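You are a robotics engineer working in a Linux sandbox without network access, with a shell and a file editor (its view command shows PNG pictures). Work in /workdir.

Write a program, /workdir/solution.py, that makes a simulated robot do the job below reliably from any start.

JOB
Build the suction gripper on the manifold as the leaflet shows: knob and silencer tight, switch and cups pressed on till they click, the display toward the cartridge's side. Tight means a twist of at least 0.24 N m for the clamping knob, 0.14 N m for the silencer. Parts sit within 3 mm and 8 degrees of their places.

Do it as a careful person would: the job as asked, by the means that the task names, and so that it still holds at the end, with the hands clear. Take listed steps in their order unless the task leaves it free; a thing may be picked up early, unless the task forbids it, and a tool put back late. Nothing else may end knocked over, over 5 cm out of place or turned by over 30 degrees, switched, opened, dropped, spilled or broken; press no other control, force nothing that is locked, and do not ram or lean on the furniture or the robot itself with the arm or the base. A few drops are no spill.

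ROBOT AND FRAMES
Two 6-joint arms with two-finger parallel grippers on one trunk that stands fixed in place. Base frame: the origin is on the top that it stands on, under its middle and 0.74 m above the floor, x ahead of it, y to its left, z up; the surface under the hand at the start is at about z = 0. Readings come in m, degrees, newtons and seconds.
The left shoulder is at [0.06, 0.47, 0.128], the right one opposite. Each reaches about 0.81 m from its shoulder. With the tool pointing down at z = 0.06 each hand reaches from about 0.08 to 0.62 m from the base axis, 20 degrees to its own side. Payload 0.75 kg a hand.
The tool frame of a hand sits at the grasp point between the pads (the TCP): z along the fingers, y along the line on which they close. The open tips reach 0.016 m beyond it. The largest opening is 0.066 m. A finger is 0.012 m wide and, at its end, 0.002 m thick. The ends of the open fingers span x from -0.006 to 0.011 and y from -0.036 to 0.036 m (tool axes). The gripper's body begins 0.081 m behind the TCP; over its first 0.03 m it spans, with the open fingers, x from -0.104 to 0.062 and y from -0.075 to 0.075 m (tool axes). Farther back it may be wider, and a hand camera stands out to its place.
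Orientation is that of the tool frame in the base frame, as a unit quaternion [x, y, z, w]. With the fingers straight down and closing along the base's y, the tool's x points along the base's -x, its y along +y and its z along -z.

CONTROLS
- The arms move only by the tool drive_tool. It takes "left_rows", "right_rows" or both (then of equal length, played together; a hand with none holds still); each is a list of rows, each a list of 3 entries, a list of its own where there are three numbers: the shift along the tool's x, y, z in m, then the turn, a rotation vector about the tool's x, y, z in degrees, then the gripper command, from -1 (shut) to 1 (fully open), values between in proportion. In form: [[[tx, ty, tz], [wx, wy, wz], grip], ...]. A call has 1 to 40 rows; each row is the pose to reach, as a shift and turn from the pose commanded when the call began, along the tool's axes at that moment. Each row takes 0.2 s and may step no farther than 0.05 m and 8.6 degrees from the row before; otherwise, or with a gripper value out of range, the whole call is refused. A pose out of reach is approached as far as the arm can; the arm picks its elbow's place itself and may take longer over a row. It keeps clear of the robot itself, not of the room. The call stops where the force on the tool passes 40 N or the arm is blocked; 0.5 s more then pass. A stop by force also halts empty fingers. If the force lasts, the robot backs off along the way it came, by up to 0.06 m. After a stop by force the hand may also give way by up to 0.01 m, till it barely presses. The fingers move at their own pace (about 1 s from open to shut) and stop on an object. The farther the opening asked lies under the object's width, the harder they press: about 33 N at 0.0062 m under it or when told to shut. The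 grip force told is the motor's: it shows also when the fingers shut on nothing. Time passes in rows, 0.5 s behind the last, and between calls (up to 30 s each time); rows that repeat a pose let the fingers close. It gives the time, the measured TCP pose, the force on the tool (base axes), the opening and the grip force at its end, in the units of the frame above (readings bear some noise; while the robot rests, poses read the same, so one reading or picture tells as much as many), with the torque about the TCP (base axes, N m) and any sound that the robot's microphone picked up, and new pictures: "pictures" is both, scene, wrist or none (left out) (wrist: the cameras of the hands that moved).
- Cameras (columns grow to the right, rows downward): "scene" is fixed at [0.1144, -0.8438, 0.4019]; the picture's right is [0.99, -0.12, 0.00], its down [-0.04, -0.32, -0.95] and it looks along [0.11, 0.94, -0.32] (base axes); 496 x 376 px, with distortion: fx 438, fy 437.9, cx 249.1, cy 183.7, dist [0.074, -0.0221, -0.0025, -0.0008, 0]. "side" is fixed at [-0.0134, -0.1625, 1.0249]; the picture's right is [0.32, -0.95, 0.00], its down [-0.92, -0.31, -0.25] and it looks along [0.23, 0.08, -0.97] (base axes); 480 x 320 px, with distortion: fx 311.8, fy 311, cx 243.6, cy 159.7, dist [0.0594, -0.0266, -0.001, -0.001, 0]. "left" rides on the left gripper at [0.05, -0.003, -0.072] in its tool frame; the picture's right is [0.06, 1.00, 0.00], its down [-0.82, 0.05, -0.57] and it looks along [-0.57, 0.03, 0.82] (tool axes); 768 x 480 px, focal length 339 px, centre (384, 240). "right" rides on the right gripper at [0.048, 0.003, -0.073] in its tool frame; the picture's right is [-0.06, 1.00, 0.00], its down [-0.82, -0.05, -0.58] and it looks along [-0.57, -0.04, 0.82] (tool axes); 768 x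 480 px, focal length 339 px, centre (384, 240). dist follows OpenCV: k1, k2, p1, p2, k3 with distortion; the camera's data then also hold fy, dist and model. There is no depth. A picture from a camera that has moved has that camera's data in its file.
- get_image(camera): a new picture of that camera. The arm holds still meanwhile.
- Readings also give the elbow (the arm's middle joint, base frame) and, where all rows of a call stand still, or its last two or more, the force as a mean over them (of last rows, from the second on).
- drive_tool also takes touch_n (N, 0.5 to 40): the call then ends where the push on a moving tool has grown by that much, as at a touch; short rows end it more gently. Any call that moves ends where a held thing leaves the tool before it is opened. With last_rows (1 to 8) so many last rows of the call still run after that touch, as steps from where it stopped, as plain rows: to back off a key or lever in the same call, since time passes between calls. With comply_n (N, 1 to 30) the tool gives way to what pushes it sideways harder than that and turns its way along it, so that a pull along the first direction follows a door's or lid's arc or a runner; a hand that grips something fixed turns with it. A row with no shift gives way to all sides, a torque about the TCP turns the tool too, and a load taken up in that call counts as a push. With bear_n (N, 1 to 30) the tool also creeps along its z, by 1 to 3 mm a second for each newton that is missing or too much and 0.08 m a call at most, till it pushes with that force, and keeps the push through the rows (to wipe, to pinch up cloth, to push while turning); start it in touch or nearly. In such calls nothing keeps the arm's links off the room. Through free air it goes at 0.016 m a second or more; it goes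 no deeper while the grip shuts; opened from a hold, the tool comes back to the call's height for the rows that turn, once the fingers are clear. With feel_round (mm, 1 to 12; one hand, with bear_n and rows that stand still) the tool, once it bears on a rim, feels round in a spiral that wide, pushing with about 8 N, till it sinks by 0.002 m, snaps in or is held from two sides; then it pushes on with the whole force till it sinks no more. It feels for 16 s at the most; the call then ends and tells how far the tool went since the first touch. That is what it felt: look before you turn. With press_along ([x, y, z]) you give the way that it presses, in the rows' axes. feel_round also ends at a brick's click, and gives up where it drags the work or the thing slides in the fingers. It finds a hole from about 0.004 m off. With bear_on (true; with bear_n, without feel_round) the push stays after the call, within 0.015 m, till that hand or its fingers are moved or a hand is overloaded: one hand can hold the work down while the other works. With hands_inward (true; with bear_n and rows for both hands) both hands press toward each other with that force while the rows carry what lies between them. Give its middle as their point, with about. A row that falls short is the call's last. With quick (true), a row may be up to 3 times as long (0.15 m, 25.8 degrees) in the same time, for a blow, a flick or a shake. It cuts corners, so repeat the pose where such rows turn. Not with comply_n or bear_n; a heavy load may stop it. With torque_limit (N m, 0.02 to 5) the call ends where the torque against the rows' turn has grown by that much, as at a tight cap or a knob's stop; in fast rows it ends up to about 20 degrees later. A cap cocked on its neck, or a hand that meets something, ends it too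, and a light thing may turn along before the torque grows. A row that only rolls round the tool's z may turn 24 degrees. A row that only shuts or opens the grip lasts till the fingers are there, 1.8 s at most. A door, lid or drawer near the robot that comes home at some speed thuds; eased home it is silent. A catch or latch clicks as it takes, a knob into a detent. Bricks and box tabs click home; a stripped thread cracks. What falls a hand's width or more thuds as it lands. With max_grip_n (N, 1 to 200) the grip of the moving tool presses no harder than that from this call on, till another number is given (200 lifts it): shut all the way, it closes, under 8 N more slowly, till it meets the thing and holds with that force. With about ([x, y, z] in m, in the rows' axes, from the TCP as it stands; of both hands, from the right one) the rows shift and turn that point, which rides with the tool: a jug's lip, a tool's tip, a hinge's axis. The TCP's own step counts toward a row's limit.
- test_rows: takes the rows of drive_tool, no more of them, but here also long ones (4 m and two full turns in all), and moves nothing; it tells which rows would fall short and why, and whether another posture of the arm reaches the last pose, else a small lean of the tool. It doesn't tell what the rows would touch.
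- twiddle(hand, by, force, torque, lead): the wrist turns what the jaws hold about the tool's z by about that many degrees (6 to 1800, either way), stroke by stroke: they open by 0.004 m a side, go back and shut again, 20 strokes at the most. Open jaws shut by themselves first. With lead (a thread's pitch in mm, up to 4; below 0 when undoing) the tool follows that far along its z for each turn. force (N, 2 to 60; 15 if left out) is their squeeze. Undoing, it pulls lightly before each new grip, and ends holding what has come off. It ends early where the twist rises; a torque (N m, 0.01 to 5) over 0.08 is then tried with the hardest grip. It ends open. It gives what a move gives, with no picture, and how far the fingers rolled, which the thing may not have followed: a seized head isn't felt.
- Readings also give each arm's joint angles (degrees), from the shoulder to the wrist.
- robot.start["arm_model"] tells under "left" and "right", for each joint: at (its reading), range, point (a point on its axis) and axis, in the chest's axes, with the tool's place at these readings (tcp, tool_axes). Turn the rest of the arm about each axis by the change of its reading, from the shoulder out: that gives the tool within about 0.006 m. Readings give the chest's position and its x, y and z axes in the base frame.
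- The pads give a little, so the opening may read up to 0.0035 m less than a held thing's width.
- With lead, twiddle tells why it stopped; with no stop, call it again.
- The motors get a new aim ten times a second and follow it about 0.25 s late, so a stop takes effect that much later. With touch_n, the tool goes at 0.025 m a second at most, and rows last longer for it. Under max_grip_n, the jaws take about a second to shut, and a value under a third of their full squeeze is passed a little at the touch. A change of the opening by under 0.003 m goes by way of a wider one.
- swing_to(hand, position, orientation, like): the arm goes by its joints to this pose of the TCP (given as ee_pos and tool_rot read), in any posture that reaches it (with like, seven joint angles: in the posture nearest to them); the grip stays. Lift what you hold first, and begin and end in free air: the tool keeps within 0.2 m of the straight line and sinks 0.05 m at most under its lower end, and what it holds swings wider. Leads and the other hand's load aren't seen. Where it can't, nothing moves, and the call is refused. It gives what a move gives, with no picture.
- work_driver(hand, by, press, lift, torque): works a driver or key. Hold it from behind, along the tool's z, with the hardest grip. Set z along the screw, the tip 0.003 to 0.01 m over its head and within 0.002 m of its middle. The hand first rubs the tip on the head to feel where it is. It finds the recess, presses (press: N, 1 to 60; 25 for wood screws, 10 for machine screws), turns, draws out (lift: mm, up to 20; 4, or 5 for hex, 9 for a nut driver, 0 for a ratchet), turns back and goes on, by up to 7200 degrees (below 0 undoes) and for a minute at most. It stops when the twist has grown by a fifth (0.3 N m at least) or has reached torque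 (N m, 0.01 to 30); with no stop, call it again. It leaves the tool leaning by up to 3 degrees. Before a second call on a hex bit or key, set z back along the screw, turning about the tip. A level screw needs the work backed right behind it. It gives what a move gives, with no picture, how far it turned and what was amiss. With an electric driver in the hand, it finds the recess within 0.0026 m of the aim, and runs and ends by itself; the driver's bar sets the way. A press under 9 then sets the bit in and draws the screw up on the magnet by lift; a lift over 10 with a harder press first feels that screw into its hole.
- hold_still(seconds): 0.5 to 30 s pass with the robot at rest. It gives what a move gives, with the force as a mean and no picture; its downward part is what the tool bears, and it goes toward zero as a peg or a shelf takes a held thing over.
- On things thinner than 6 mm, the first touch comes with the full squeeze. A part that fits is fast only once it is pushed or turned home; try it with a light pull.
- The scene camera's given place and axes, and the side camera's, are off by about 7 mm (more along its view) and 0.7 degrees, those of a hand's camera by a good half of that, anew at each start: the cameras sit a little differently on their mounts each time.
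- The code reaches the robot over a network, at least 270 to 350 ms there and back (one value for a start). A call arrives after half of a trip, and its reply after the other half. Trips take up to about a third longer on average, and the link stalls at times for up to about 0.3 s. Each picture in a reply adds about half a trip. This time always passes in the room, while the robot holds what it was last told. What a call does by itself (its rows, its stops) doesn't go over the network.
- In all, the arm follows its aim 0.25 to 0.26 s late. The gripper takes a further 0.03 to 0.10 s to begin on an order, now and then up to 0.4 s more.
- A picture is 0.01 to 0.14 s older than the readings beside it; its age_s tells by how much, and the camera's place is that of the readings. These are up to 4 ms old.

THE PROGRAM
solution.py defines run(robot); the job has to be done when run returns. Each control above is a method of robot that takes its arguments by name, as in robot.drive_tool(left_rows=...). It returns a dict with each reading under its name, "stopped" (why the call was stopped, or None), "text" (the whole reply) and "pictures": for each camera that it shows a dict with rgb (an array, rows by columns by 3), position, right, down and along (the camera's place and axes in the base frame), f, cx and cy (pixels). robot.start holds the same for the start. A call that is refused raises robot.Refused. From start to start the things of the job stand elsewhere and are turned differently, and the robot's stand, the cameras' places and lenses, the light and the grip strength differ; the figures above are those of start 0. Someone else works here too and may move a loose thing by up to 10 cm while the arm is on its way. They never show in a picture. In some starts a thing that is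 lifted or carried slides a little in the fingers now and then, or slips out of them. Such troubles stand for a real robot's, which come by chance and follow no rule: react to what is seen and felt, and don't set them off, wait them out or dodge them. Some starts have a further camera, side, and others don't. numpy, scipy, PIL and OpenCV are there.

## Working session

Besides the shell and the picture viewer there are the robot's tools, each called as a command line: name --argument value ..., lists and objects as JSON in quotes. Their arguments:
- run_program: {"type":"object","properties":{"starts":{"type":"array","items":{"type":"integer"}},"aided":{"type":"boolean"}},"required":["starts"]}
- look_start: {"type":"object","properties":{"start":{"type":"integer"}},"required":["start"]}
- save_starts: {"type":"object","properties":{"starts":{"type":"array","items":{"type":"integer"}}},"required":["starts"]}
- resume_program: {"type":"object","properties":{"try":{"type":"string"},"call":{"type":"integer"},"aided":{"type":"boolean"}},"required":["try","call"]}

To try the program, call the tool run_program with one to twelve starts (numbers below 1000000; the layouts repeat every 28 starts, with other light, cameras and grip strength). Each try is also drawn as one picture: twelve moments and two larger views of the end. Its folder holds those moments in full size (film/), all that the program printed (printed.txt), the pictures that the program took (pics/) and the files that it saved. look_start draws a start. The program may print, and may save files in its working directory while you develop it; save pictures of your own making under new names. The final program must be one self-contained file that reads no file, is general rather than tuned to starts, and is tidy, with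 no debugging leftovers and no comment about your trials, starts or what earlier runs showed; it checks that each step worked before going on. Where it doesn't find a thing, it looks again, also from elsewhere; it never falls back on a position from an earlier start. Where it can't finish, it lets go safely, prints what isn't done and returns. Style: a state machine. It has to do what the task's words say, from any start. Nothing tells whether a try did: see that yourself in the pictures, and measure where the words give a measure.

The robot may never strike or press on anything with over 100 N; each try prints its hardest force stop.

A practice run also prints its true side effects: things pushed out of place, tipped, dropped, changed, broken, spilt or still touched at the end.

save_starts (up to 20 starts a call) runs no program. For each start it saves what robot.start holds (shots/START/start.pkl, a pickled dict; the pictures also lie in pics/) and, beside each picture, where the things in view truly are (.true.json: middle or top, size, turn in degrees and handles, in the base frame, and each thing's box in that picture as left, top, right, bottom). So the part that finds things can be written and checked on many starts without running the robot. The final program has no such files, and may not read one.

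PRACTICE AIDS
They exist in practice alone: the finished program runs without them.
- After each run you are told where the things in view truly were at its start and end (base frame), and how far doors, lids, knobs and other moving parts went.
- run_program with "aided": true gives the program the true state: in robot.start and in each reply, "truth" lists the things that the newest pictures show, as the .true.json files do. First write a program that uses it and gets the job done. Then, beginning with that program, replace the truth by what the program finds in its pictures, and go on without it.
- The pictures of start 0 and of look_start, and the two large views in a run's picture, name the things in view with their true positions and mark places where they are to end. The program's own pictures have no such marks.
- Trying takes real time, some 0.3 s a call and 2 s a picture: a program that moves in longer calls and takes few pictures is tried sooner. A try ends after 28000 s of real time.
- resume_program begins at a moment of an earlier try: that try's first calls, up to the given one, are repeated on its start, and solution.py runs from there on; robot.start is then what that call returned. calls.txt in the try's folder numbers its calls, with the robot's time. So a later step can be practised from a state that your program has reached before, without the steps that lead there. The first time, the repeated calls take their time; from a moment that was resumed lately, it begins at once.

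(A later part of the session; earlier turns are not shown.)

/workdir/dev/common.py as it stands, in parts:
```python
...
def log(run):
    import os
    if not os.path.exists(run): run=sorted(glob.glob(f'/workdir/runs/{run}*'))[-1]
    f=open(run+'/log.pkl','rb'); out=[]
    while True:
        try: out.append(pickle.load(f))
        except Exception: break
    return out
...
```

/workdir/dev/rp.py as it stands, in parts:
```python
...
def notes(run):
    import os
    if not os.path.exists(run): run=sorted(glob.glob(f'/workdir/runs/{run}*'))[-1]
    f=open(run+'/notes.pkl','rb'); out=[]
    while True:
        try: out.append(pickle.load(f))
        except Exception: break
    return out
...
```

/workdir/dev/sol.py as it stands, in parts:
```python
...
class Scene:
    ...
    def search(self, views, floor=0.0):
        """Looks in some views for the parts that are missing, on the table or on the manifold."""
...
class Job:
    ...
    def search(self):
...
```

```bash
cd /workdir/dev && cat > tr.py <<'E'
# tr.py RUN WORD A B : truth of a thing at the calls with pictures
from rp import *
import sys
L=log(glob.glob('/workdir/runs/'+sys.argv[1])[0])
for n,name,kw,r in L[int(sys.argv[3]):int(sys.argv[4])+1]:
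    if r['pictures'] and r.get('truth'):
        print(n,[{k:v for k,v in t.items() if k not in('name','size','box','boxes','handles')} for t in r['truth'] if sys.argv[2] in t['name'] and 'holder' not in t['name']])
E
python3 tr.py 021_start133 knob 236 1238 | cut -c1-150 | head -60; grep ">>" ../runs/021_start133/dbg.txt | cut -c1-150 | head -30
```

```text
238 [{'centre': [0.428, 0.1, 0.12], 'yaw': 42.0, 'tilt': 1, 'foot_top_z': [0.106, 0.135]}]
240 [{'centre': [0.429, 0.099, 0.099], 'yaw': 42.0, 'tilt': 0, 'foot_top_z': [0.085, 0.113]}]
343 [{'centre': [0.43, 0.1, 0.084], 'yaw': 45.0, 'tilt': 0, 'foot_top_z': [0.07, 0.098]}]
536 [{'centre': [0.43, 0.1, 0.084], 'yaw': -21.0, 'tilt': 0, 'foot_top_z': [0.07, 0.098]}]
538 [{'centre': [0.43, 0.1, 0.084], 'yaw': -21.0, 'tilt': 0, 'foot_top_z': [0.07, 0.098]}]
540 [{'centre': [0.43, 0.1, 0.084], 'yaw': -21.0, 'tilt': 0, 'foot_top_z': [0.07, 0.098]}]
542 [{'centre': [0.43, 0.1, 0.084], 'yaw': -21.0, 'tilt': 0, 'foot_top_z': [0.07, 0.098]}]
546 [{'centre': [0.43, 0.1, 0.084], 'yaw': -21.0, 'tilt': 0, 'foot_top_z': [0.07, 0.098]}]
549 [{'centre': [0.43, 0.1, 0.084], 'yaw': -21.0, 'tilt': 0, 'foot_top_z': [0.07, 0.098]}]
554 [{'centre': [0.43, 0.1, 0.084], 'yaw': -21.0, 'tilt': 0, 'foot_top_z': [0.07, 0.098]}]
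556 [{'centre': [0.43, 0.1, 0.084], 'yaw': -21.0, 'tilt': 0, 'foot_top_z': [0.07, 0.098]}]
558 [{'centre': [0.43, 0.1, 0.084], 'yaw': -21.0, 'tilt': 0, 'foot_top_z': [0.07, 0.098]}]
560 [{'centre': [0.43, 0.1, 0.084], 'yaw': -21.0, 'tilt': 0, 'foot_top_z': [0.07, 0.098]}]
564 [{'centre': [0.43, 0.1, 0.084], 'yaw': -21.0, 'tilt': 0, 'foot_top_z': [0.07, 0.098]}]
567 [{'centre': [0.43, 0.1, 0.084], 'yaw': -21.0, 'tilt': 0, 'foot_top_z': [0.07, 0.098]}]
569 [{'centre': [0.43, 0.1, 0.084], 'yaw': -21.0, 'tilt': 0, 'foot_top_z': [0.07, 0.098]}]
574 [{'centre': [0.43, 0.1, 0.084], 'yaw': -21.0, 'tilt': 0, 'foot_top_z': [0.07, 0.098]}]
576 [{'centre': [0.43, 0.1, 0.084], 'yaw': -21.0, 'tilt': 0, 'foot_top_z': [0.07, 0.098]}]
578 [{'centre': [0.43, 0.1, 0.084], 'yaw': -21.0, 'tilt': 0, 'foot_top_z': [0.07, 0.098]}]
580 [{'centre': [0.43, 0.1, 0.084], 'yaw': -21.0, 'tilt': 0, 'foot_top_z': [0.07, 0.098]}]
584 [{'centre': [0.43, 0.1, 0.084], 'yaw': -21.0, 'tilt': 0, 'foot_top_z': [0.07, 0.098]}]
587 [{'centre': [0.43, 0.1, 0.084], 'yaw': -21.0, 'tilt': 0, 'foot_top_z': [0.07, 0.098]}]
589 [{'centre': [0.43, 0.1, 0.084], 'yaw': -21.0, 'tilt': 0, 'foot_top_z': [0.07, 0.098]}]
594 [{'centre': [0.43, 0.1, 0.084], 'yaw': -21.0, 'tilt': 0, 'foot_top_z': [0.07, 0.098]}]
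596 [{'centre': [0.43, 0.1, 0.084], 'yaw': -21.0, 'tilt': 0, 'foot_top_z': [0.07, 0.098]}]
598 [{'centre': [0.43, 0.1, 0.084], 'yaw': -21.0, 'tilt': 0, 'foot_top_z': [0.07, 0.098]}]
600 [{'centre': [0.43, 0.1, 0.084], 'yaw': -21.0, 'tilt': 0, 'foot_top_z': [0.07, 0.098]}]
604 [{'centre': [0.43, 0.1, 0.084], 'yaw': -21.0, 'tilt': 0, 'foot_top_z': [0.07, 0.098]}]
607 [{'centre': [0.43, 0.1, 0.084], 'yaw': -21.0, 'tilt': 0, 'foot_top_z': [0.07, 0.098]}]
609 [{'centre': [0.43, 0.1, 0.084], 'yaw': -21.0, 'tilt': 0, 'foot_top_z': [0.07, 0.098]}]
614 [{'centre': [0.43, 0.1, 0.084], 'yaw': -21.0, 'tilt': 0, 'foot_top_z': [0.07, 0.098]}]
616 [{'centre': [0.43, 0.1, 0.084], 'yaw': -21.0, 'tilt': 0, 'foot_top_z': [0.07, 0.098]}]
618 [{'centre': [0.43, 0.1, 0.084], 'yaw': -21.0, 'tilt': 0, 'foot_top_z': [0.07, 0.098]}]
620 [{'centre': [0.43, 0.1, 0.084], 'yaw': -21.0, 'tilt': 0, 'foot_top_z': [0.07, 0.098]}]
624 [{'centre': [0.43, 0.1, 0.084], 'yaw': -21.0, 'tilt': 0, 'foot_top_z': [0.07, 0.098]}]
627 [{'centre': [0.43, 0.1, 0.084], 'yaw': -21.0, 'tilt': 0, 'foot_top_z': [0.07, 0.098]}]
630 [{'centre': [0.43, 0.1, 0.084], 'yaw': -21.0, 'tilt': 0, 'foot_top_z': [0.07, 0.098]}]
633 [{'centre': [0.43, 0.1, 0.084], 'yaw': -22.0, 'tilt': 0, 'foot_top_z': [0.07, 0.098]}]
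635 [{'centre': [0.43, 0.1, 0.084], 'yaw': -22.0, 'tilt': 0, 'foot_top_z': [0.07, 0.098]}]
915 [{'centre': [0.43, 0.101, 0.084], 'yaw': 38.0, 'tilt': 0, 'foot_top_z': [0.07, 0.098]}]
917 [{'centre': [0.43, 0.101, 0.084], 'yaw': 38.0, 'tilt': 0, 'foot_top_z': [0.07, 0.098]}]
919 [{'centre': [0.43, 0.101, 0.084], 'yaw': 38.0, 'tilt': 0, 'foot_top_z': [0.07, 0.098]}]
921 [{'centre': [0.43, 0.101, 0.084], 'yaw': 38.0, 'tilt': 0, 'foot_top_z': [0.07, 0.098]}]
925 [{'centre': [0.43, 0.101, 0.084], 'yaw': 38.0, 'tilt': 0, 'foot_top_z': [0.07, 0.098]}]
928 [{'centre': [0.43, 0.101, 0.084], 'yaw': 38.0, 'tilt': 0, 'foot_top_z': [0.07, 0.098]}]
930 [{'centre': [0.43, 0.101, 0.084], 'yaw': 38.0, 'tilt': 0, 'foot_top_z': [0.07, 0.098]}]
933 [{'centre': [0.429, 0.1, 0.084], 'yaw': 38.0, 'tilt': 0, 'foot_top_z': [0.07, 0.098]}]
935 [{'centre': [0.429, 0.1, 0.084], 'yaw': 38.0, 'tilt': 0, 'foot_top_z': [0.07, 0.098]}]
1231 [{'centre': [0.43, 0.1, 0.084], 'yaw': -80.0, 'tilt': 0, 'foot_top_z': [0.07, 0.098]}]
1233 [{'centre': [0.43, 0.1, 0.084], 'yaw': -80.0, 'tilt': 0, 'foot_top_z': [0.07, 0.098]}]
1235 [{'centre': [0.43, 0.1, 0.084], 'yaw': -80.0, 'tilt': 0, 'foot_top_z': [0.07, 0.098]}]
1237 [{'centre': [0.43, 0.1, 0.084], 'yaw': -80.0, 'tilt': 0, 'foot_top_z': [0.07, 0.098]}]
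[336 736s]    >> drive_tool stopped in row 15 (left hand): the torque grew by the amount asked; the commanded pose is now the measured one
```

```bash
cd /workdir && awk -F'[][ ]' '$2>=262 && $2<=330' runs/021_start117/dbg.txt | grep -v steer | cut -c1-220
```

```text
[263 501s] aligned [-0.97 -1.05 12.76  0.13  1.45  0.16] F [-6.5  8.1 -7.9] open 33.8
[276 515s] aligned [-0.65 -1.08 12.68 -0.12  0.85  0.2 ] F [ 0.9 -0.1  6.2] open 33.8
[276 515s] STATE insert knob
[277 517s] pushed 11.7 2.0 [-0.44 -1.23 12.49 -0.16  0.34  0.25] F [-1.   1.2 16.7] open 33.8
[278 520s] wiggled [ 0.13 -1.37 11.59 -0.36  0.5   0.33] F [-9.7 11.9 12.3] open 33.8
[279 523s] wiggled [ 0.82 -1.21 10.56 -0.16  0.34  0.24] F [ 1.3 -1.9 14.6] open 33.8
[280 526s] wiggled [ 1.11 -1.1  10.05 -0.1   0.49  0.34] F [ 0.2 -1.2 16.6] open 33.8
[280 526s] SETBACK the knob did not find its way in
[280 526s] STATE recover knob
[282 530s] STATE carry knob
[284 533s]    >> drive_tool stopped in row 5 (left hand): the force on the tool passed its limit at 40 N (the readings are from after the stop); the commanded pose is now the measured one
[284 533s] SETBACK the left arm stopped short
[284 533s] STATE recover knob
[286 536s] STATE carry knob
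[288 540s]    >> drive_tool stopped in row 6 (left hand): the arm was blocked; the commanded pose is now the measured one
[288 540s] SETBACK the left arm stopped short
[288 540s] STATE recover knob
[290 543s] STATE carry knob
[292 547s]    >> drive_tool stopped in row 5 (left hand): the arm was blocked; the commanded pose is now the measured one
[292 547s] SETBACK the left arm stopped short
[292 547s] STATE recover knob
[294 550s] STATE carry knob
[296 554s]    >> drive_tool stopped in row 5 (left hand): the arm was blocked; the commanded pose is now the measured one
[296 554s] SETBACK the left arm stopped short
[296 554s] STATE recover knob
[301 562s] STATE look_near knob
[309 582s] seat search knob 0.83 497 0.72
[309 582s] THINGS cup(148,-11,14|0) cup(496,-295,14|0) cup(118,-287,15|0) cup(219,-263,15|0) sil(301,-101,34|0) swi(194,126,13|91) plu(219,-130,23|0) plu(472,-398,27|0) plu(327,-171,26|0) plu(94,-225,27|0) kno(430,-0,90|
[309 582s] STATE choose knob
[309 582s] PLAN knob left seat 0 cost 11.79 [ 7.5  75.    1.11 10.68] from [429.74   1.63  90.02] to [429.44   1.75  70.  ]
[309 582s] STATE reach knob
[314 594s] sight knob -0.67 0.79 122 [ 6.86 -8.    0.  ] [ 0.05 -0.17 -0.74  0.07  0.1   0.  ]
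[317 598s] sight knob -0.68 0.74 121 [ 1.71 -1.71  0.  ] [-0.05  0.13  0.25 -0.01  0.07  0.  ]
[317 598s] STATE grasp knob
[319 602s] sight knob -0.35 0.67 123 [0. 1. 0.] [-0.2  -0.16  0.12 -0.05  0.    0.  ]
[323 607s] gripped 32.4 36.0
[324 608s] held 0.61 113 [-2.45 -0.05 -3.04  0.09 -0.54 -0.15] open 32.4
[324 608s]   truth knob [-0.3  0.5  0.5] yaw 2.0 tilt 0 mine 0.06
[324 608s] base 0.92 92 [ 0.29  0.46  0.18 -0.03  0.01 -0.13] [0.92 0.92 0.92 0.92 0.92]
[324 608s] STATE tighten knob
[326 611s] YAW [2.0]
[327 612s]   roll 2.5 26.0 [429.02   1.7   95.89] T 0.08 F [-4.3  5.8 -4.2] 32.4
[328 613s]   roll 2.5 28.4 [429.02   1.7   95.7 ] T 0.09 F [ 6.2 -6.2  5.5] 32.4
[329 614s]   roll 2.5 30.8 [429.02   1.7   95.61] T 0.12 F [ 4.7 -5.9  1.4] 32.4
[330 616s]   roll 2.5 33.3 [429.03   1.7   95.51] T 0.1 F [ 4.  -5.6  1. ] 32.0
```

```bash
cd /workdir && awk -F'[][ ]' '$2>=228 && $2<=263' runs/021_start117/dbg.txt | cut -c1-160 | grep -v STATE; cat dev/ins.py; for r in 015 017 019 021; do python3 dev/ins.py $r knob; done | cut -c1-230
```

```text
[228 456s]   steer [-0.27 -0.6  -0.5 ] [ 1.    1.    1.   -0.27 -1.  ]
[229 458s] gripped 34.2 36.0
[230 459s] held 0.67 121 [-2.36  0.24 -1.35 -0.1   0.01  0.13] open 34.2
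[230 459s]   truth knob [-0.1  0.7 -0.2] yaw -8.0 tilt 0 mine 0.24
[233 466s] held 0.61 121 [-0.03  0.01  0.05  0.15 -0.45 -0.11] open 34.2
[233 466s]   truth knob [-0.6  0.5  0.3] yaw 8.0 tilt 2 mine 1.69
[233 466s] base 0.85 145 [ 0.25  0.15  0.36 -0.1  -0.04 -0.02] [0.85 0.85 0.85 0.85 0.83]
[234 469s]   steer [-0.12  0.17 -3.11] [ 0.93  1.   -1.   -1.    1.  ]
[235 470s]   steer [ 0.45 -0.39  4.52] [ 0.93  1.    1.   -1.   -1.  ]
[236 471s]   steer [ 0.36 -0.14 -2.48] [ 0.93  1.   -1.   -1.    1.  ]
[237 472s] held 0.59 121 [-0.08  0.01  0.06  0.02 -0.04 -0.01] open 34.2
[237 472s]   truth knob [-0.6  0.3  0.3] yaw 7.0 tilt 0 mine 0.26
[237 472s] base 0.83 143 [ 0.12  0.34  0.46 -0.1  -0.03 -0.05] [0.83 0.83 0.82 0.82 0.82]
[237 472s]   steer [ 0.16  0.2  -5.83] [ 0.93  1.   -1.   -1.    1.  ]
[238 474s]   steer [0.43 0.2  4.66] [ 0.93  1.    1.   -1.   -1.  ]
[239 475s]   steer [0.29 1.15 4.77] [-0.4   1.    0.02 -1.   -0.16]
[240 476s]   steer [0.36 1.08 4.67] [-1.  1. -1. -1.  1.]
[241 477s]   steer [0.41 0.96 4.68] [-1.  1. -1. -1.  1.]
[242 478s]   steer [0.66 0.74 4.27] [-1.  1. -1. -1.  1.]
[243 479s]   steer [1.22 0.24 4.05] [-1.  1. -1. -1.  1.]
[244 480s]   steer [1.23 0.24 3.95] [-1.  1. -1. -1.  1.]
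[245 481s]   steer [ 1.57 -0.2   2.96] [-1.  1. -1. -1.  1.]
[246 482s]   steer [ 1.54 -0.14  2.85] [-1.  1. -1. -1.  1.]
[247 483s]   steer [ 1.54 -0.14  2.85] [-1.  1. -1. -1.  1.]
[248 484s]   steer [ 1.54 -0.14  2.75] [-1.  1. -1. -1.  1.]
[250 486s] aligned [-1.04 -1.12 12.76  0.13  1.45  0.16] F [ 5.4 -7.5  4.4] open 33.8
[250 486s]   steer [ 1.53  0.06 -2.26] [0. 0. 0. 0. 0.]
[251 487s]   steer [ 1.49 -0.02 -2.26] [-1.  0.  1.  0. -1.]
[252 489s]   steer [ 1.5   0.12 -2.16] [-1.  0.  1.  0. -1.]
[253 490s]   steer [ 1.5   0.02 -2.17] [-1.  0.  1.  0. -1.]
[254 491s]   steer [ 1.5   0.02 -2.17] [-1.  0.  1.  0. -1.]
[255 492s]   steer [ 1.4   0.12 -2.17] [-1.  0.  1.  0. -1.]
[256 493s]   steer [ 1.4   0.12 -2.17] [-1.    0.    0.11  0.    0.33]
[257 494s]   steer [ 1.4   0.12 -2.17] [-1.    0.    0.05  0.    0.55]
[258 495s]   steer [ 1.4   0.12 -2.16] [-1.    0.   -0.17  0.    0.7 ]
[259 496s]   steer [ 1.4   0.12 -2.16] [-0.81  0.   -0.18  0.    0.7 ]
[260 497s]   steer [ 1.5   0.12 -2.16] [-0.81  0.   -0.18  0.   -1.  ]
[261 498s]   steer [ 1.4   0.12 -2.15] [-0.82  0.   -0.18  0.   -1.  ]
[263 501s] aligned [-0.97 -1.05 12.76  0.13  1.45  0.16] F [-6.5  8.1 -7.9] open 33.8
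[263 501s]   steer [ 1.43  0.06 -2.26] [0. 0. 0. 0. 0.]
import sys,glob,re,numpy as np
kind=sys.argv[2]
for d in sorted(glob.glob(f'/workdir/runs/{sys.argv[1]}*')):
    k='';o=None
    for l in open(d+'/dbg.txt'):
        if 'STATE' in l: k=l.split()[4] if len(l.split())>4 else ''
        if k!=kind: continue
        m=re.match(r'\[(\d+) \d+s\] (aligned|pushed|wiggled|slid|eased|let go|centred)[^\[]*\[([^\]]*)\]',l)
        if m:
            v=np.array(m[3].split(),float)
            if m[2]=='aligned':
                if o: print(o)
                o=d.split('start')[1]+':'+m[1]
            o=(o or '')+' %s%.1f/%.1f'%(m[2][0],np.hypot(*v[:2]),v[2])
        elif 'snap' in l and o: o+=' SNAP'
        elif 'SETBACK' in l and o: o+=' FAIL'
    if o: print(o)
56:187 a0.1/9.0 p0.5/5.1 w0.5/5.0 l1.9/3.0
 l3.0/-1.3
57:268 a0.2/10.6 p1.9/5.1 w2.0/5.0 l1.0/1.7
58:204 a0.4/11.2 p1.2/4.7 w1.1/4.6 l0.7/1.6
59:227 a0.4/9.2 p1.4/4.8 w1.4/4.8 l1.2/-2.9
60:194 a0.6/12.5 p1.0/5.0 w1.0/4.8 l0.7/-1.2
61:209 a0.2/11.1 p1.9/5.3 w2.3/5.1 l2.4/-3.7
62:207 a0.7/10.2 p1.1/4.8 w1.1/4.8 FAIL
63:265 a0.4/10.8 p1.5/5.1 w1.5/4.9 l1.3/3.3
 l0.7/-0.9
64:234 a0.2/9.2 p1.5/5.2 w1.4/5.1 l1.2/3.4
 l3.9/-2.4
65:202 a0.4/9.9 p1.4/6.0 w1.3/6.0 l1.5/1.6
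66:287 a0.7/10.3 p0.6/5.5 w0.5/5.5 l0.7/0.8
 l2.2/-0.5
67:231 a0.4/8.9 p1.9/6.3 w4.1/6.1 l0.3/1.5
68:231 a0.6/12.4 p0.4/5.8 e1.4/1.4 l1.4/1.4
 e1.2/0.1 l2.0/0.1
69:221 a1.4/8.9
69:234 a1.4/13.8
69:241 a0.6/11.2 p0.9/6.3 w0.9/6.2 w0.9/6.2 e7.5/14.2 l11.2/10.9 FAIL
70:201 a0.3/9.1 p0.8/5.5 e0.8/1.8 l1.0/1.8
71:197 a0.2/10.8 p1.3/5.3 e1.9/3.2 l2.0/3.3
73:225 a0.2/11.9 p0.3/5.3 e0.8/2.2 l0.3/1.9
 e0.9/1.8 l0.8/1.9
74:215 a0.9/10.2 p1.8/5.6 e0.7/2.5 l1.0/2.5
76:249 a0.7/18.3 p1.0/4.7 e2.8/1.1 l2.7/1.0
77:249 a0.2/12.3 p1.2/5.5 e1.7/1.2 l2.2/1.2
78:200 a1.8/9.9
78:204 a0.3/9.8 p0.7/6.0 e1.0/0.1 l0.9/0.1
 e0.2/0.7 l0.2/0.7
79:228 a1.2/10.7
79:234 a0.1/9.4 p0.3/5.2 e0.8/-1.3 l0.6/-2.5
100:268 a0.7/10.5 p0.7/7.4 w3.0/7.1 w3.5/6.9 w4.5/6.7 e0.2/0.6 l0.7/0.5
103:269 a0.4/11.1 p1.0/5.0 e1.0/2.6 l0.9/2.6
106:207 a0.1/8.9 p1.0/7.2 w0.9/6.1 e1.2/2.9 l1.0/2.9
80:219 a0.6/10.5 p1.3/5.9 e1.0/0.6 l1.0/0.6
 e0.8/1.3 l0.8/1.3
81:255 a0.5/11.5 p1.1/6.7 w1.1/6.6 w1.0/6.3 w0.9/5.5 e0.2/1.4 l0.1/0.6
 e3.2/-1.7 l3.2/-1.6
82:240 a0.6/9.1 p0.5/5.4 e1.5/3.6 l1.5/3.6
83:204 a1.0/11.1
83:207 a0.7/11.9 p1.1/6.0 e2.3/0.7 l2.2/0.5
 e1.6/2.3 l1.8/2.4
 e1.6/0.5 l1.2/0.5 FAIL
85:345 a1.8/8.3
85:353 a0.3/14.9 p1.0/6.3 w3.3/5.0 e0.8/1.1 l0.8/1.1
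 e1.9/-0.1 l1.8/-0.1 FAIL e0.6/1.1 l0.7/1.0
88:341 a0.6/10.3 p1.2/5.4 e1.4/1.3 l1.0/1.4
99:186 a1.0/9.4
99:189 a0.2/9.6 p1.0/5.6 e4.4/0.7 l4.4/0.7
112:234 a1.2/9.6
112:236 a0.3/10.8 p0.2/5.1 e0.7/3.7 l0.5/3.7
 e0.4/0.6 l0.8/0.8
113:301 a0.6/9.5 p1.3/5.5 e0.6/3.8 l0.8/4.0
114:229 a0.6/8.9 p1.8/7.4 w1.5/6.1 e0.2/1.1 l0.0/1.2
115:259 a1.2/17.1
115:268 a1.3/5.6
115:275 a1.1/9.6 p1.1/5.4 e2.5/1.3 l2.3/1.2
117:250 a1.5/12.8
117:263 a1.4/12.8
117:276 a1.3/12.7 p1.3/12.5 w1.4/11.6 w1.5/10.6 w1.6/10.1 FAIL FAIL FAIL FAIL FAIL FAIL e2.2/-0.8 l2.8/-2.2
 e1.9/0.8 l0.7/0.7
125:237 a0.8/11.2 p1.6/5.2 e3.2/2.4 l3.2/2.4
127:211 a0.7/11.2 p0.7/6.2 w0.3/5.6 e1.5/0.9 l2.0/0.9
128:223 a0.6/9.4 p0.8/5.8 e0.5/1.2 l0.3/1.4
 e2.2/-0.5 l1.8/-0.3
131:278 a0.2/11.2 p1.9/6.0 e1.9/0.2 l1.3/0.1
132:277 a0.5/10.4 p1.0/5.2 e2.4/-2.8 l2.5/-2.7
133:250 a0.2/11.5 p1.9/6.7 w3.1/4.2 FAIL FAIL FAIL FAIL FAIL FAIL FAIL
134:207 a0.3/8.3 p0.7/5.2 e0.7/1.4 l0.4/1.4
```

```bash
cd /workdir && awk -F'[][ ]' '$2>=330 && $2<=530' runs/021_start117/dbg.txt | grep -v "steer\|roll 2.5\|roll -" | cut -c1-170 | head -90; python3 - <<'E'
import glob,re,collections
for kind in ('knob','silencer'):
    out=[]
    for d in sorted(glob.glob('/workdir/runs/01[79]_*')+glob.glob('/workdir/runs/021_*')):
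        k='';tot=0;n=0
        for l in open(d+'/dbg.txt'):
            if 'STATE' in l: k=l.split()[4]
            m=re.search(r'  roll ([\d.]+) ',l)
            if m and k==kind: tot+=float(m[1]); n+=float(m[1])>3
            if 'TIGHT '+kind in l: out.append('%s:%d/%d'%(d.split('start')[1],tot,n)); break
    print(kind,' '.join(out))
E
```

```text
[333 619s] STATE screw knob
[335 625s]   roll 99.1 139.5 [428.97   0.79  93.6 ] T 0.05 F [ 0.8 -2.5 -1. ] 32.0
[341 635s]   regrip 34.6 7.83
[341 635s] STATE screw knob
[343 641s]   roll 100 -40.3 [430.51   0.78  97.41] T 0.04 F [ 2.3 -4.  -0.5] 33.8
[347 647s]   regrip 33.8 7.72
[347 647s] STATE screw knob
[349 653s]   roll 100 -40.6 [430.91   0.68  95.83] T 0.07 F [  9.  -11.    0.4] 33.8
[353 659s]   regrip 34.2 7.99
[353 659s] STATE screw knob
[355 666s]   roll 100 -40.4 [431.32   0.68  96.54] T 0.1 F [ 11.  -13.7   3.1] 33.1
[359 672s]   regrip 34.6 7.78
[359 672s] STATE screw knob
[361 679s]   roll 100 -41.1 [432.53   0.69  96.41] T 0.14 F [ 5.2 -6.7 -4.5] 33.1
[365 685s]   regrip 34.2 7.81
[365 685s] STATE screw knob
[367 691s]   roll 100 -40.5 [429.3    1.08  95.  ] T 0.08 F [-2.9  3.5 -3. ] 33.1
[374 701s]   regrip 34.6 7.51
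[374 701s] STATE screw knob
[376 707s]   roll 100 -40.8 [430.8    0.89  95.  ] T 0.07 F [ 5.  -5.4 -3.6] 33.8
[380 713s]   regrip 34.6 7.4
[380 713s] STATE screw knob
[382 718s]   roll 100 -40.8 [430.39   0.99  95.3 ] T 0.06 F [ 4.1 -5.2  5.1] 34.2
[391 730s]   regrip 33.8 7.5
[391 730s] STATE screw knob
[393 736s]   roll 100 -40.4 [429.47   1.68  99.82] T 0.06 F [ 5.8 -7.   6.6] 34.2
[406 752s]   regrip 34.2 5.95
[406 752s] STATE screw knob
[408 758s]    >> drive_tool stopped in row 8 (left hand): the torque grew by the amount asked; the commanded pose is now the measured one
[408 758s]   roll 100 -87.9 [434.02   5.38  95.66] T -0.05 F [-2.2  3.5 -3.4] 33.8
[418 770s]   regrip 34.9 7.18
[418 770s] STATE tighten knob
[420 772s] YAW [142.0]
[427 780s] STATE screw knob
[429 787s]   roll 100 8.2 [429.29   0.32  96.83] T 0.05 F [ 2.6 -3.1  1.2] 34.6
[436 796s]   regrip 33.8 6.57
[436 796s] STATE screw knob
[438 803s]   roll 100 -41.6 [430.46   0.71  92.44] T 0.09 F [ 8.2 -9.   0.4] 33.8
[445 812s]   regrip 33.8 5.98
[445 812s] STATE screw knob
[447 820s]   roll 100 -41.8 [429.95   0.71  92.16] T 0.11 F [ 5.9 -8.3  0.2] 33.1
[452 827s]   regrip 34.6 7.09
[452 827s] STATE screw knob
[454 835s]   roll 100 -41.0 [429.65   1.38  95.81] T 0.08 F [ 3.  -3.9  0.9] 33.8
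[461 844s]   regrip 34.9 6.96
[461 844s] STATE screw knob
[463 851s]    >> drive_tool stopped in row 13 (left hand): the torque grew by the amount asked; the commanded pose is now the measured one
[463 851s]   roll 100 -49.4 [429.85   1.19  92.27] T -0.07 F [-6.4  8.2  0.5] 33.1
[476 866s]   regrip 0.0 6.63
[476 866s] SETBACK the knob has left its thread
[476 866s] STATE recover knob
[481 874s] STATE look_near knob
[490 898s] seat search knob 0.74 486 0.73
[490 898s] THINGS cup(148,-11,14|0) cup(496,-295,14|0) cup(118,-287,15|0) cup(219,-263,15|0) sil(301,-101,34|0) swi(194,126,13|91) plu(219,-130,23|0) plu(472,-398,27|0) p
[490 898s] STATE choose knob
[490 898s] PLAN knob left seat 0 cost 11.53 [ 7.5  75.    0.84 10.68] from [429.85   1.57  83.86] to [429.44   1.75  70.  ]
[490 898s] STATE reach knob
[495 910s] sight knob -0.68 0.8 121 [  9.14 -10.29   0.  ] [-0.06 -0.07 -0.57  0.04  0.07  0.  ]
[498 915s] sight knob -0.69 0.75 121 [ 4.57 -5.71  0.  ] [-0.23 -0.02  0.19 -0.02  0.06  0.  ]
[498 915s] STATE grasp knob
[500 918s] sight knob -0.69 0.68 123 [ 2.  -1.5  0. ] [ 0.2  -0.16  0.43 -0.08  0.04  0.  ]
[509 929s] gripped 34.9 36.0
[510 930s] held 0.62 120 [-1.09  0.08  0.2   0.1  -0.19 -0.09] open 34.9
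[510 930s]   truth knob [-0.2  0.3  0.2] yaw 10.0 tilt 0 mine 0.05
[510 930s] base 0.94 90 [-0.06  0.14  0.36  0.03  0.05  1.28] [0.94 0.54 0.94 0.93 0.78]
[510 930s] STATE tighten knob
[512 933s] YAW [10.0]
[520 942s] TIGHT knob [0.   0.   0.12 0.21 0.25 0.27 0.3  0.36 0.41 0.41] 1
[520 942s] STATE release knob
[521 943s] eased [  2.22  -0.13  -0.75   2.19  -0.07 -17.04] F [ 5.6 -6.5  6.4] open 34.9
[522 944s] let go [  2.78   0.14  -2.25   2.15  -0.22 -16.7 ] F [ 5.4 -6.1  0.7] open 50.0
[523 947s] STATE check knob
[525 949s] cross 0.94 126 [ 0.05 -0.49 -0.47 -0.08 -0.07  1.33]
[525 949s] in seat knob 0.74 118 [ 0.42 -0.09 -0.45  0.1   0.01  0.  ]
[525 949s] TRUTH knob [0. 0. 0.] yaw -5.0 tilt 0 mine 0.0
[525 949s] STATE choose knob
[525 949s] PLAN silencer right seat 0 cost 0.03 [ 0.   72.    0.    0.03] from [300.89 -99.75  33.67] to [429.62 -51.25  50.  ]
[525 949s] STATE reach silencer
[530 961s] sight silencer 0.95 0.9 143 [0. 0. 0.] [ 0.23  0.17 -0.02 -0.01 -0.05 -0.  ]
knob 68:1573/6 69:2262/17 70:1570/6 71:1566/6 73:1564/6 74:1557/6 76:1802/16 77:1552/6 78:1560/6 79:1546/6 100:9687/36 103:1770/8 106:1559/6 80:1557/6 81:1573/6 82:1555/6 83:1753/7 84:1559/6 85:1854/7 88:1770/8 99:1573/6 112:1558/6 113:1770/8 114:1548/6 115:1921/21 117:1554/15 125:1634/17 127:1551/6 128:1553/6 131:1569/6 132:1562/16 134:1561/6
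silencer 68:1561/6 69:1553/6 70:1547/6 71:1543/6 73:1552/6 74:1543/6 76:1561/6 77:1541/6 78:1556/6 79:1560/6 100:1562/6 103:1579/6 106:1561/6 80:1558/6 81:1568/6 82:1548/6 83:1561/6 84:1559/6 85:1565/6 99:1559/6 112:1559/6 113:1462/6 114:1559/6 115:1561/6 117:1551/6 125:1553/6 127:1549/6 128:1557/6 131:1576/6 132:1559/6 134:1557/6
```

```bash
cd /workdir && awk -F'[][ ]' '$2>=461 && $2<=477' runs/021_start117/dbg.txt | cut -c1-170; cd dev; python3 - <<'E'
from rp import *
for n,k,kw in notes('/workdir/runs/021_start117'):
    if k=='drive' and (458<=n<=477 or 232<=n<=241): print(n,kw['joints'][:5],(kw['command']-kw['joints'])[:5],kw['pose'][:3,3])
E
cd ..; awk -F'[][ ]' '$2>=420 && $2<=570' runs/021_start112/dbg.txt | grep -v "steer\|STATE" | cut -c1-150 | head -70
```

```text
[461 844s]   regrip 34.9 6.96
[461 844s] STATE screw knob
[463 851s]    >> drive_tool stopped in row 13 (left hand): the torque grew by the amount asked; the commanded pose is now the measured one
[463 851s]   roll 100 -49.4 [429.85   1.19  92.27] T -0.07 F [-6.4  8.2  0.5] 33.1
[465 854s]   roll -55.59 -104.2 [446.77  15.4   88.91] T -0.1 F [ 0.9  5.9 -1.2] 50.0
[465 854s]   steer [-17.71 -12.48   7.21] [0. 0. 0. 0. 0.]
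[466 855s]   steer [8.04 7.23 3.64] [ 1. -1.  1.  0.  0.]
[467 856s]   steer [17.27 13.78 -1.67] [ 1. -1. -1.  0.  1.]
[468 857s]   steer [20.23 14.14  1.29] [ 1. -1.  1.  0.  1.]
[469 858s]   steer [21.85 16.4  -5.78] [ 1. -1. -1.  0.  1.]
[470 859s]   steer [23.58 19.53 -2.06] [1. 1. 1. 0. 1.]
[471 860s]   steer [27.15 21.84 -5.96] [ 1. -1.  1.  0.  1.]
[472 861s]   steer [30.72 21.88  3.7 ] [1. 1. 1. 0. 1.]
[473 862s]   steer [33.5  24.51 -7.75] [ 1. -1.  1.  0.  1.]
[474 863s]   steer [37.13 26.06 -5.88] [1. 1. 1. 0. 1.]
[476 866s]   regrip 0.0 6.63
[476 866s] SETBACK the knob has left its thread
[476 866s] STATE recover knob
232 [52.88 48.26 35.19 -3.11 86.81] [ 0.18 -0.16 -1.42 -0.03  0.47] [428.19   6.75 119.66]
233 [52.88 48.3  35.12 -3.11 86.82] [ 0.18 -0.19 -1.35 -0.03  0.46] [428.29   6.65 119.66]
234 [53.19 49.84 33.9  -3.3  87.48] [ 0.16  0.05 -1.36 -0.23  0.51] [426.91   4.28 110.28]
235 [53.27 50.48 34.09 -3.51 87.39] [ 0.07 -0.59 -0.51 -0.03 -0.09] [426.5    4.59 102.7 ]
236 [53.28 50.47 32.79 -3.51 88.41] [ 0.06 -0.58 -0.78 -0.03 -0.01] [426.5    4.38 109.68]
237 [53.29 50.47 32.79 -3.51 88.4 ] [ 0.06 -0.58 -0.77 -0.03 -0.  ] [426.5    4.28 109.68]
238 [53.3  50.57 34.58 -3.5  86.9 ] [ 0.04 -0.68 -1.1  -0.04  0.42] [426.3   4.2  99.2]
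239 [53.34 50.59 34.58 -3.49 86.68] [-0.19 -0.7  -1.52 -0.05  0.85] [426.42   3.31  99.09]
240 [53.34 51.05 33.67 -3.49 87.39] [-0.29 -1.16 -1.29 -0.05  0.74] [426.42   3.31  99.21]
241 [53.36 51.36 33.06 -3.52 87.88] [-0.4  -1.47 -1.45 -0.02  0.92] [426.41   3.31  99.21]
458 [52.71 51.4  33.2  -2.   87.49] [-0.11 -2.14 -1.52 -0.04  0.51] [428.03   3.42  98.13]
459 [52.71 51.33 34.   -2.1  86.88] [-0.1  -2.08 -0.73  0.06  0.02] [428.22   3.83  94.52]
460 [52.67 51.33 34.24 -2.01 86.33] [-0.06 -2.07 -0.98 -0.03  0.26] [428.94   3.14  93.42]
461 [52.73 51.32 34.03 -2.19 86.63] [-0.13 -2.06 -0.77  0.15 -0.03] [428.64   3.34  94.6 ]
462 [52.74 51.29 34.12 -2.19 86.53] [-0.   -1.19 -0.45 -0.03  0.09] [428.64   3.24  94.5 ]
464 [52.79 52.09 33.39 -2.1  86.39] [-0.02 -1.47 -0.64 -0.12  0.1 ] [429.46   0.99  90.28]
466 [53.76 52.01 33.12 -2.21 86.91] [-0.18 -2.39  0.2  -0.01 -0.43] [421.12  -4.25  92.49]
467 [54.83 52.   32.13 -2.19 87.83] [ 0.07 -2.38 -0.83 -0.03  0.25] [411.91 -10.77  97.79]
468 [55.02 51.98 32.68 -1.99 87.79] [ 0.35 -2.5  -0.18 -0.23  0.29] [409.01 -11.19  94.85]
469 [55.31 51.97 31.4  -2.1  88.62] [ 0.24 -2.63  0.43 -0.12 -0.54] [407.34 -13.39 101.9 ]
470 [55.62 51.99 32.1  -2.09 87.61] [ 0.24 -0.67 -0.84 -0.13  0.47] [405.59 -16.47  98.18]
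471 [56.02 51.98 31.38 -2.09 88.28] [ 0.13 -2.8   0.11 -0.13 -0.2 ] [402.03 -18.78 102.08]
472 [56.31 51.97 33.18 -2.1  87.3 ] [ 0.26 -0.52 -1.46 -0.12  0.79] [398.52 -18.89  92.43]
473 [56.68 50.86 33.19 -2.11 87.31] [ 0.17 -1.93 -1.4  -0.11  0.77] [395.66 -21.4  103.87]
474 [57.04 51.28 32.72 -2.09 87.83] [ 0.19 -0.72 -0.79 -0.13  0.25] [392.08 -23.02 102.  ]
475 [57.48 51.3  32.72 -2.11 87.82] [ 0.1  -0.67 -0.7  -0.11  0.26] [388.41 -25.52 101.7 ]
476 [57.5  51.92 32.4  -2.   87.99] [ 0.08 -1.29 -0.37 -0.22  0.1 ] [388.02 -26.02  97.03]
477 [57.51 51.92 32.4  -2.   87.98] [ 0.07 -1.29 -0.37 -0.22  0.1 ] [387.92 -26.12  97.04]
[422 864s] sight switch 0.88 0.86 90 [4.57 0.   0.  ] [-0.85 -0.23 -1.27  0.08 -1.32  0.16]
[425 869s] sight switch 0.93 0.89 89 [0.   0.62 0.  ] [ 0.15 -0.32 -0.66  0.29 -2.74 -0.08]
[427 872s] sight switch 0.95 0.83 88 [0.62 0.   0.  ] [-0.14 -0.14 -0.08 -0.01 -1.16 -0.2 ]
[432 878s] gripped 22.9 24.0
[433 879s] held 0.82 88 [ 1.38 -0.05 -0.54  0.27 -0.59 -0.84] open 22.9
[433 879s]   truth switch [-1.5  0.4 -1.2] yaw -90.0 tilt 90 mine 85.07
[436 887s] held 0.8 89 [ 0.11 -0.25 -0.53 -0.07  0.24  0.9 ] open 22.9
[436 887s]   truth switch [ 1.3 -0.1 -1.1] yaw -91.0 tilt 5 mine 0.8
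[436 887s] base 0.75 44 [-0.29  0.14 -0.05 -0.16 -0.12  0.01] [0.75 0.75 0.75 0.75 0.75]
[438 890s] held 0.78 88 [ 0.03  0.08  0.11  0.03  0.02 -0.35] open 22.9
[438 890s]   truth switch [ 1.6 -0.2 -0.9] yaw -90.0 tilt 5 mine 0.38
[438 890s] base 0.76 41 [-0.17  0.2  -0.17 -0.28 -0.04 -0.14] [0.76 0.76 0.76 0.76 0.76]
[440 893s] aligned [ 0.2   0.49 12.98  0.16  0.26  0.13] F [ 1.4  0.2 -2. ] open 22.9
[441 895s] pushed 10.0 2.0 [-0.46  0.4   2.09  0.93  0.81 -0.18] F [-1.9  3.5  4.9] open 22.9
[442 896s] pushed 3.0 0.0 [-0.37  0.2   1.99  0.93  0.81 -0.18] F [-1.9  4.4  6.2] open 22.9
[443 897s] pushed 0.0 5.0 [-0.39 -0.    1.89  0.78  0.81 -0.13] F [-3.5  2.8 11.1] open 22.9
[444 900s] wiggled [-0.49 -0.1   1.89  0.98  0.81 -0.28] F [-2.7  5.7 11.4] open 22.9
[445 901s] pushed 0.0 5.0 [-0.37 -0.08  1.79  0.98  0.81 -0.28] F [-3.9  7.7 17.3] open 22.9
[446 904s] wiggled [-0.32 -0.2   1.58  1.09  0.91 -0.23] F [-5.8  9.1 18.6] open 22.9
[447 906s] pushed 0.0 5.0 [-0.31 -0.23  1.58  1.04  0.91 -0.38] F [-4.6  8.9 22.2] open 22.9
[448 909s] wiggled [-0.34 -0.19  1.58  1.04  1.01 -0.12] F [-3.2  5.8 21.1] open 22.9
[449 910s] pushed 0.0 5.0 [-0.34 -0.18  1.47  0.89  1.01 -0.07] F [-5.1  6.1 26.8] open 22.9
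[450 913s] wiggled [-0.44 -0.25  1.46  0.94  1.16 -0.17] F [-5.1  6.6 25.5] open 22.9
[450 913s] SETBACK the switch did not go home
[455 922s] held 0.88 88 [-0.09  0.03  0.08 -0.14  0.    0.04] open 22.9
[455 922s]   truth switch [ 1.1 -0.2 -0.7] yaw -91.0 tilt 4 mine 0.17
[455 922s] base 0.76 46 [-0.92 -0.01  0.16 -0.18 -0.03 -0.03] [0.74 0.74 0.74 0.76 0.74]
[457 925s] held 0.78 88 [ 0.04  0.05  0.   -0.09  0.04 -0.29] open 22.9
[457 925s]   truth switch [ 1.  -0.4 -0.6] yaw -90.0 tilt 4 mine 0.46
[457 925s] base 0.8 40 [ 0.2   0.06 -0.18 -0.22 -0.01 -0.16] [0.8  0.8  0.8  0.78 0.78]
[460 929s] aligned [ 0.51 -0.01 12.55 -0.25  0.29  0.34] F [ 1.3 -2.7  0.1] open 22.9
[461 930s] pushed 9.5 2.0 [-0.04 -1.3   8.27  0.42  0.41 -0.5 ] F [-5.7  9.  12.3] open 22.9
[462 933s] wiggled [-0.07 -0.82  7.88  0.77  0.3  -0.72] F [-4.6  5.1 10.6] open 22.9
[463 936s] wiggled [-0.77  0.14  1.87  0.78  0.93 -0.22] F [-3.   3.1  6.2] open 22.9
[464 937s] pushed 3.0 0.0 [-0.77  0.15  1.76  0.78  0.93 -0.22] F [-4.5  8.6  9.5] open 22.9
[465 939s] pushed 0.0 5.0 [-0.77  0.07  1.66  0.83  0.93 -0.33] F [-5.6  6.6 14.1] open 22.9
[466 942s] wiggled [-0.83  0.12  1.67  0.78  0.83 -0.23] F [-4.3  6.6 12.2] open 22.9
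[467 943s] pushed 0.0 5.0 [-0.83  0.12  1.57  0.78  0.83 -0.23] F [-3.9  7.3 17.6] open 22.9
[468 946s] wiggled [-0.83  0.02  1.57  0.78  0.83 -0.23] F [-4.7  9.  17.1] open 22.9
[469 947s] pushed 0.0 5.0 [-0.82  0.03  1.47  0.78  0.83 -0.23] F [-4.1  6.7 20.6] open 22.9
[470 950s] wiggled [-0.73  0.08  1.47  0.88  0.83 -0.18] F [-6.4  9.1 24.3] open 22.9
[471 951s] pushed 0.0 5.0 [-0.71 -0.04  1.37  0.83  0.83 -0.33] F [-7.3  7.9 27.2] open 22.9
[472 954s] wiggled [-0.76  0.05  1.46  0.78  0.93 -0.22] F [-3.4  4.4 25.6] open 22.9
[472 954s] SETBACK the switch did not go home
[477 964s] held 0.83 88 [-0.13 -0.06  0.21  0.   -0.29  0.36] open 22.9
[477 964s]   truth switch [ 1.6 -0.3 -0.6] yaw -91.0 tilt 4 mine 0.23
[477 964s] base 0.76 45 [-0.27  0.1  -0.1  -0.17 -0.07  0.  ] [0.76 0.76 0.76 0.76 0.76]
[479 967s] held 0.79 88 [ 0.08 -0.01 -0.18 -0.08  0.11 -0.09] open 22.9
[479 967s]   truth switch [ 0.9 -0.4 -0.5] yaw -90.0 tilt 4 mine 0.22
[479 967s] base 0.75 42 [-0.06  0.11 -0.05 -0.21 -0.01 -0.15] [0.75 0.73 0.73 0.76 0.75]
[481 969s] aligned [-1.56 -0.47 12.3  -0.11  0.37 -0.35] F [ 1.  -2.6  0.5] open 22.9
[482 971s] pushed 9.3 2.0 [-0.69  0.4   2.44  0.61  0.75 -0.3 ] F [-0.5 -1.2  2.2] open 22.9
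[483 972s] pushed 3.0 0.0 [-0.61  0.3   1.83  0.66  0.75 -0.4 ] F [-0.2 -0.1  5.2] open 22.9
[484 973s] pushed 0.0 5.0 [-0.71  0.3   1.73  0.82  0.75 -0.46] F [-0.7  4.2 10. ] open 22.9
[485 976s] wiggled [-0.68 -0.03  1.62  0.77  0.86 -0.61] F [-1.8  4.6 12.5] open 22.9
[486 978s] pushed 0.0 5.0 [-0.62 -0.13  1.62  0.77  0.75 -0.61] F [-1.4  2.2 15.7] open 22.9
[487 980s] wiggled [-0.44 -0.08  1.62  0.97  0.85 -0.5 ] F [-3.3  3.7 15.3] open 22.9
[488 982s] pushed 0.0 5.0 [-0.48 -0.26  1.51  0.67  0.9  -0.4 ] F [-2.5  5.3 19.7] open 22.9
[489 985s] wiggled [-0.43 -0.14  1.51  0.88  1.   -0.55] F [-2.2  2.  21.3] open 22.9
[490 986s] pushed 0.0 5.0 [-0.48 -0.17  1.41  0.82  0.9  -0.45] F [-2.5  5.  23.6] open 22.9
[491 989s] wiggled [-0.47 -0.15  1.41  0.82  0.9  -0.45] F [-1.7  1.4 24.4] open 22.9
[491 989s] SETBACK the switch did not go home
[496 998s] held 0.86 88 [-0.12 -0.01  0.23  0.04 -0.03  0.16] open 22.9
[496 998s]   truth switch [ 1.7 -0.5 -1.1] yaw -91.0 tilt 4 mine 0.19
[496 998s] base 0.76 45 [-0.33  0.08 -0.05 -0.17 -0.06 -0.01] [0.76 0.76 0.76 0.76 0.76]
[499 1002s] held 0.78 88 [ 0.07  0.06 -0.12 -0.08  0.13 -0.26] open 22.9
[499 1002s]   truth switch [ 1.2 -0.2 -0.8] yaw -90.0 tilt 4 mine 0.3
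[499 1002s] base 0.79 39 [-0.02  0.08 -0.23 -0.23  0.01 -0.13] [0.79 0.79 0.79 0.79 0.79]
[502 1006s] aligned [ 1.09  0.03 12.65 -0.28  0.44  0.04] F [ 0.8 -0.9 -1.5] open 22.9
[503 1007s] pushed 9.6 2.0 [ 0.68 -0.57  8.28  0.33  0.55 -0.44] F [-7.1  8.4 12.4] open 22.9
```

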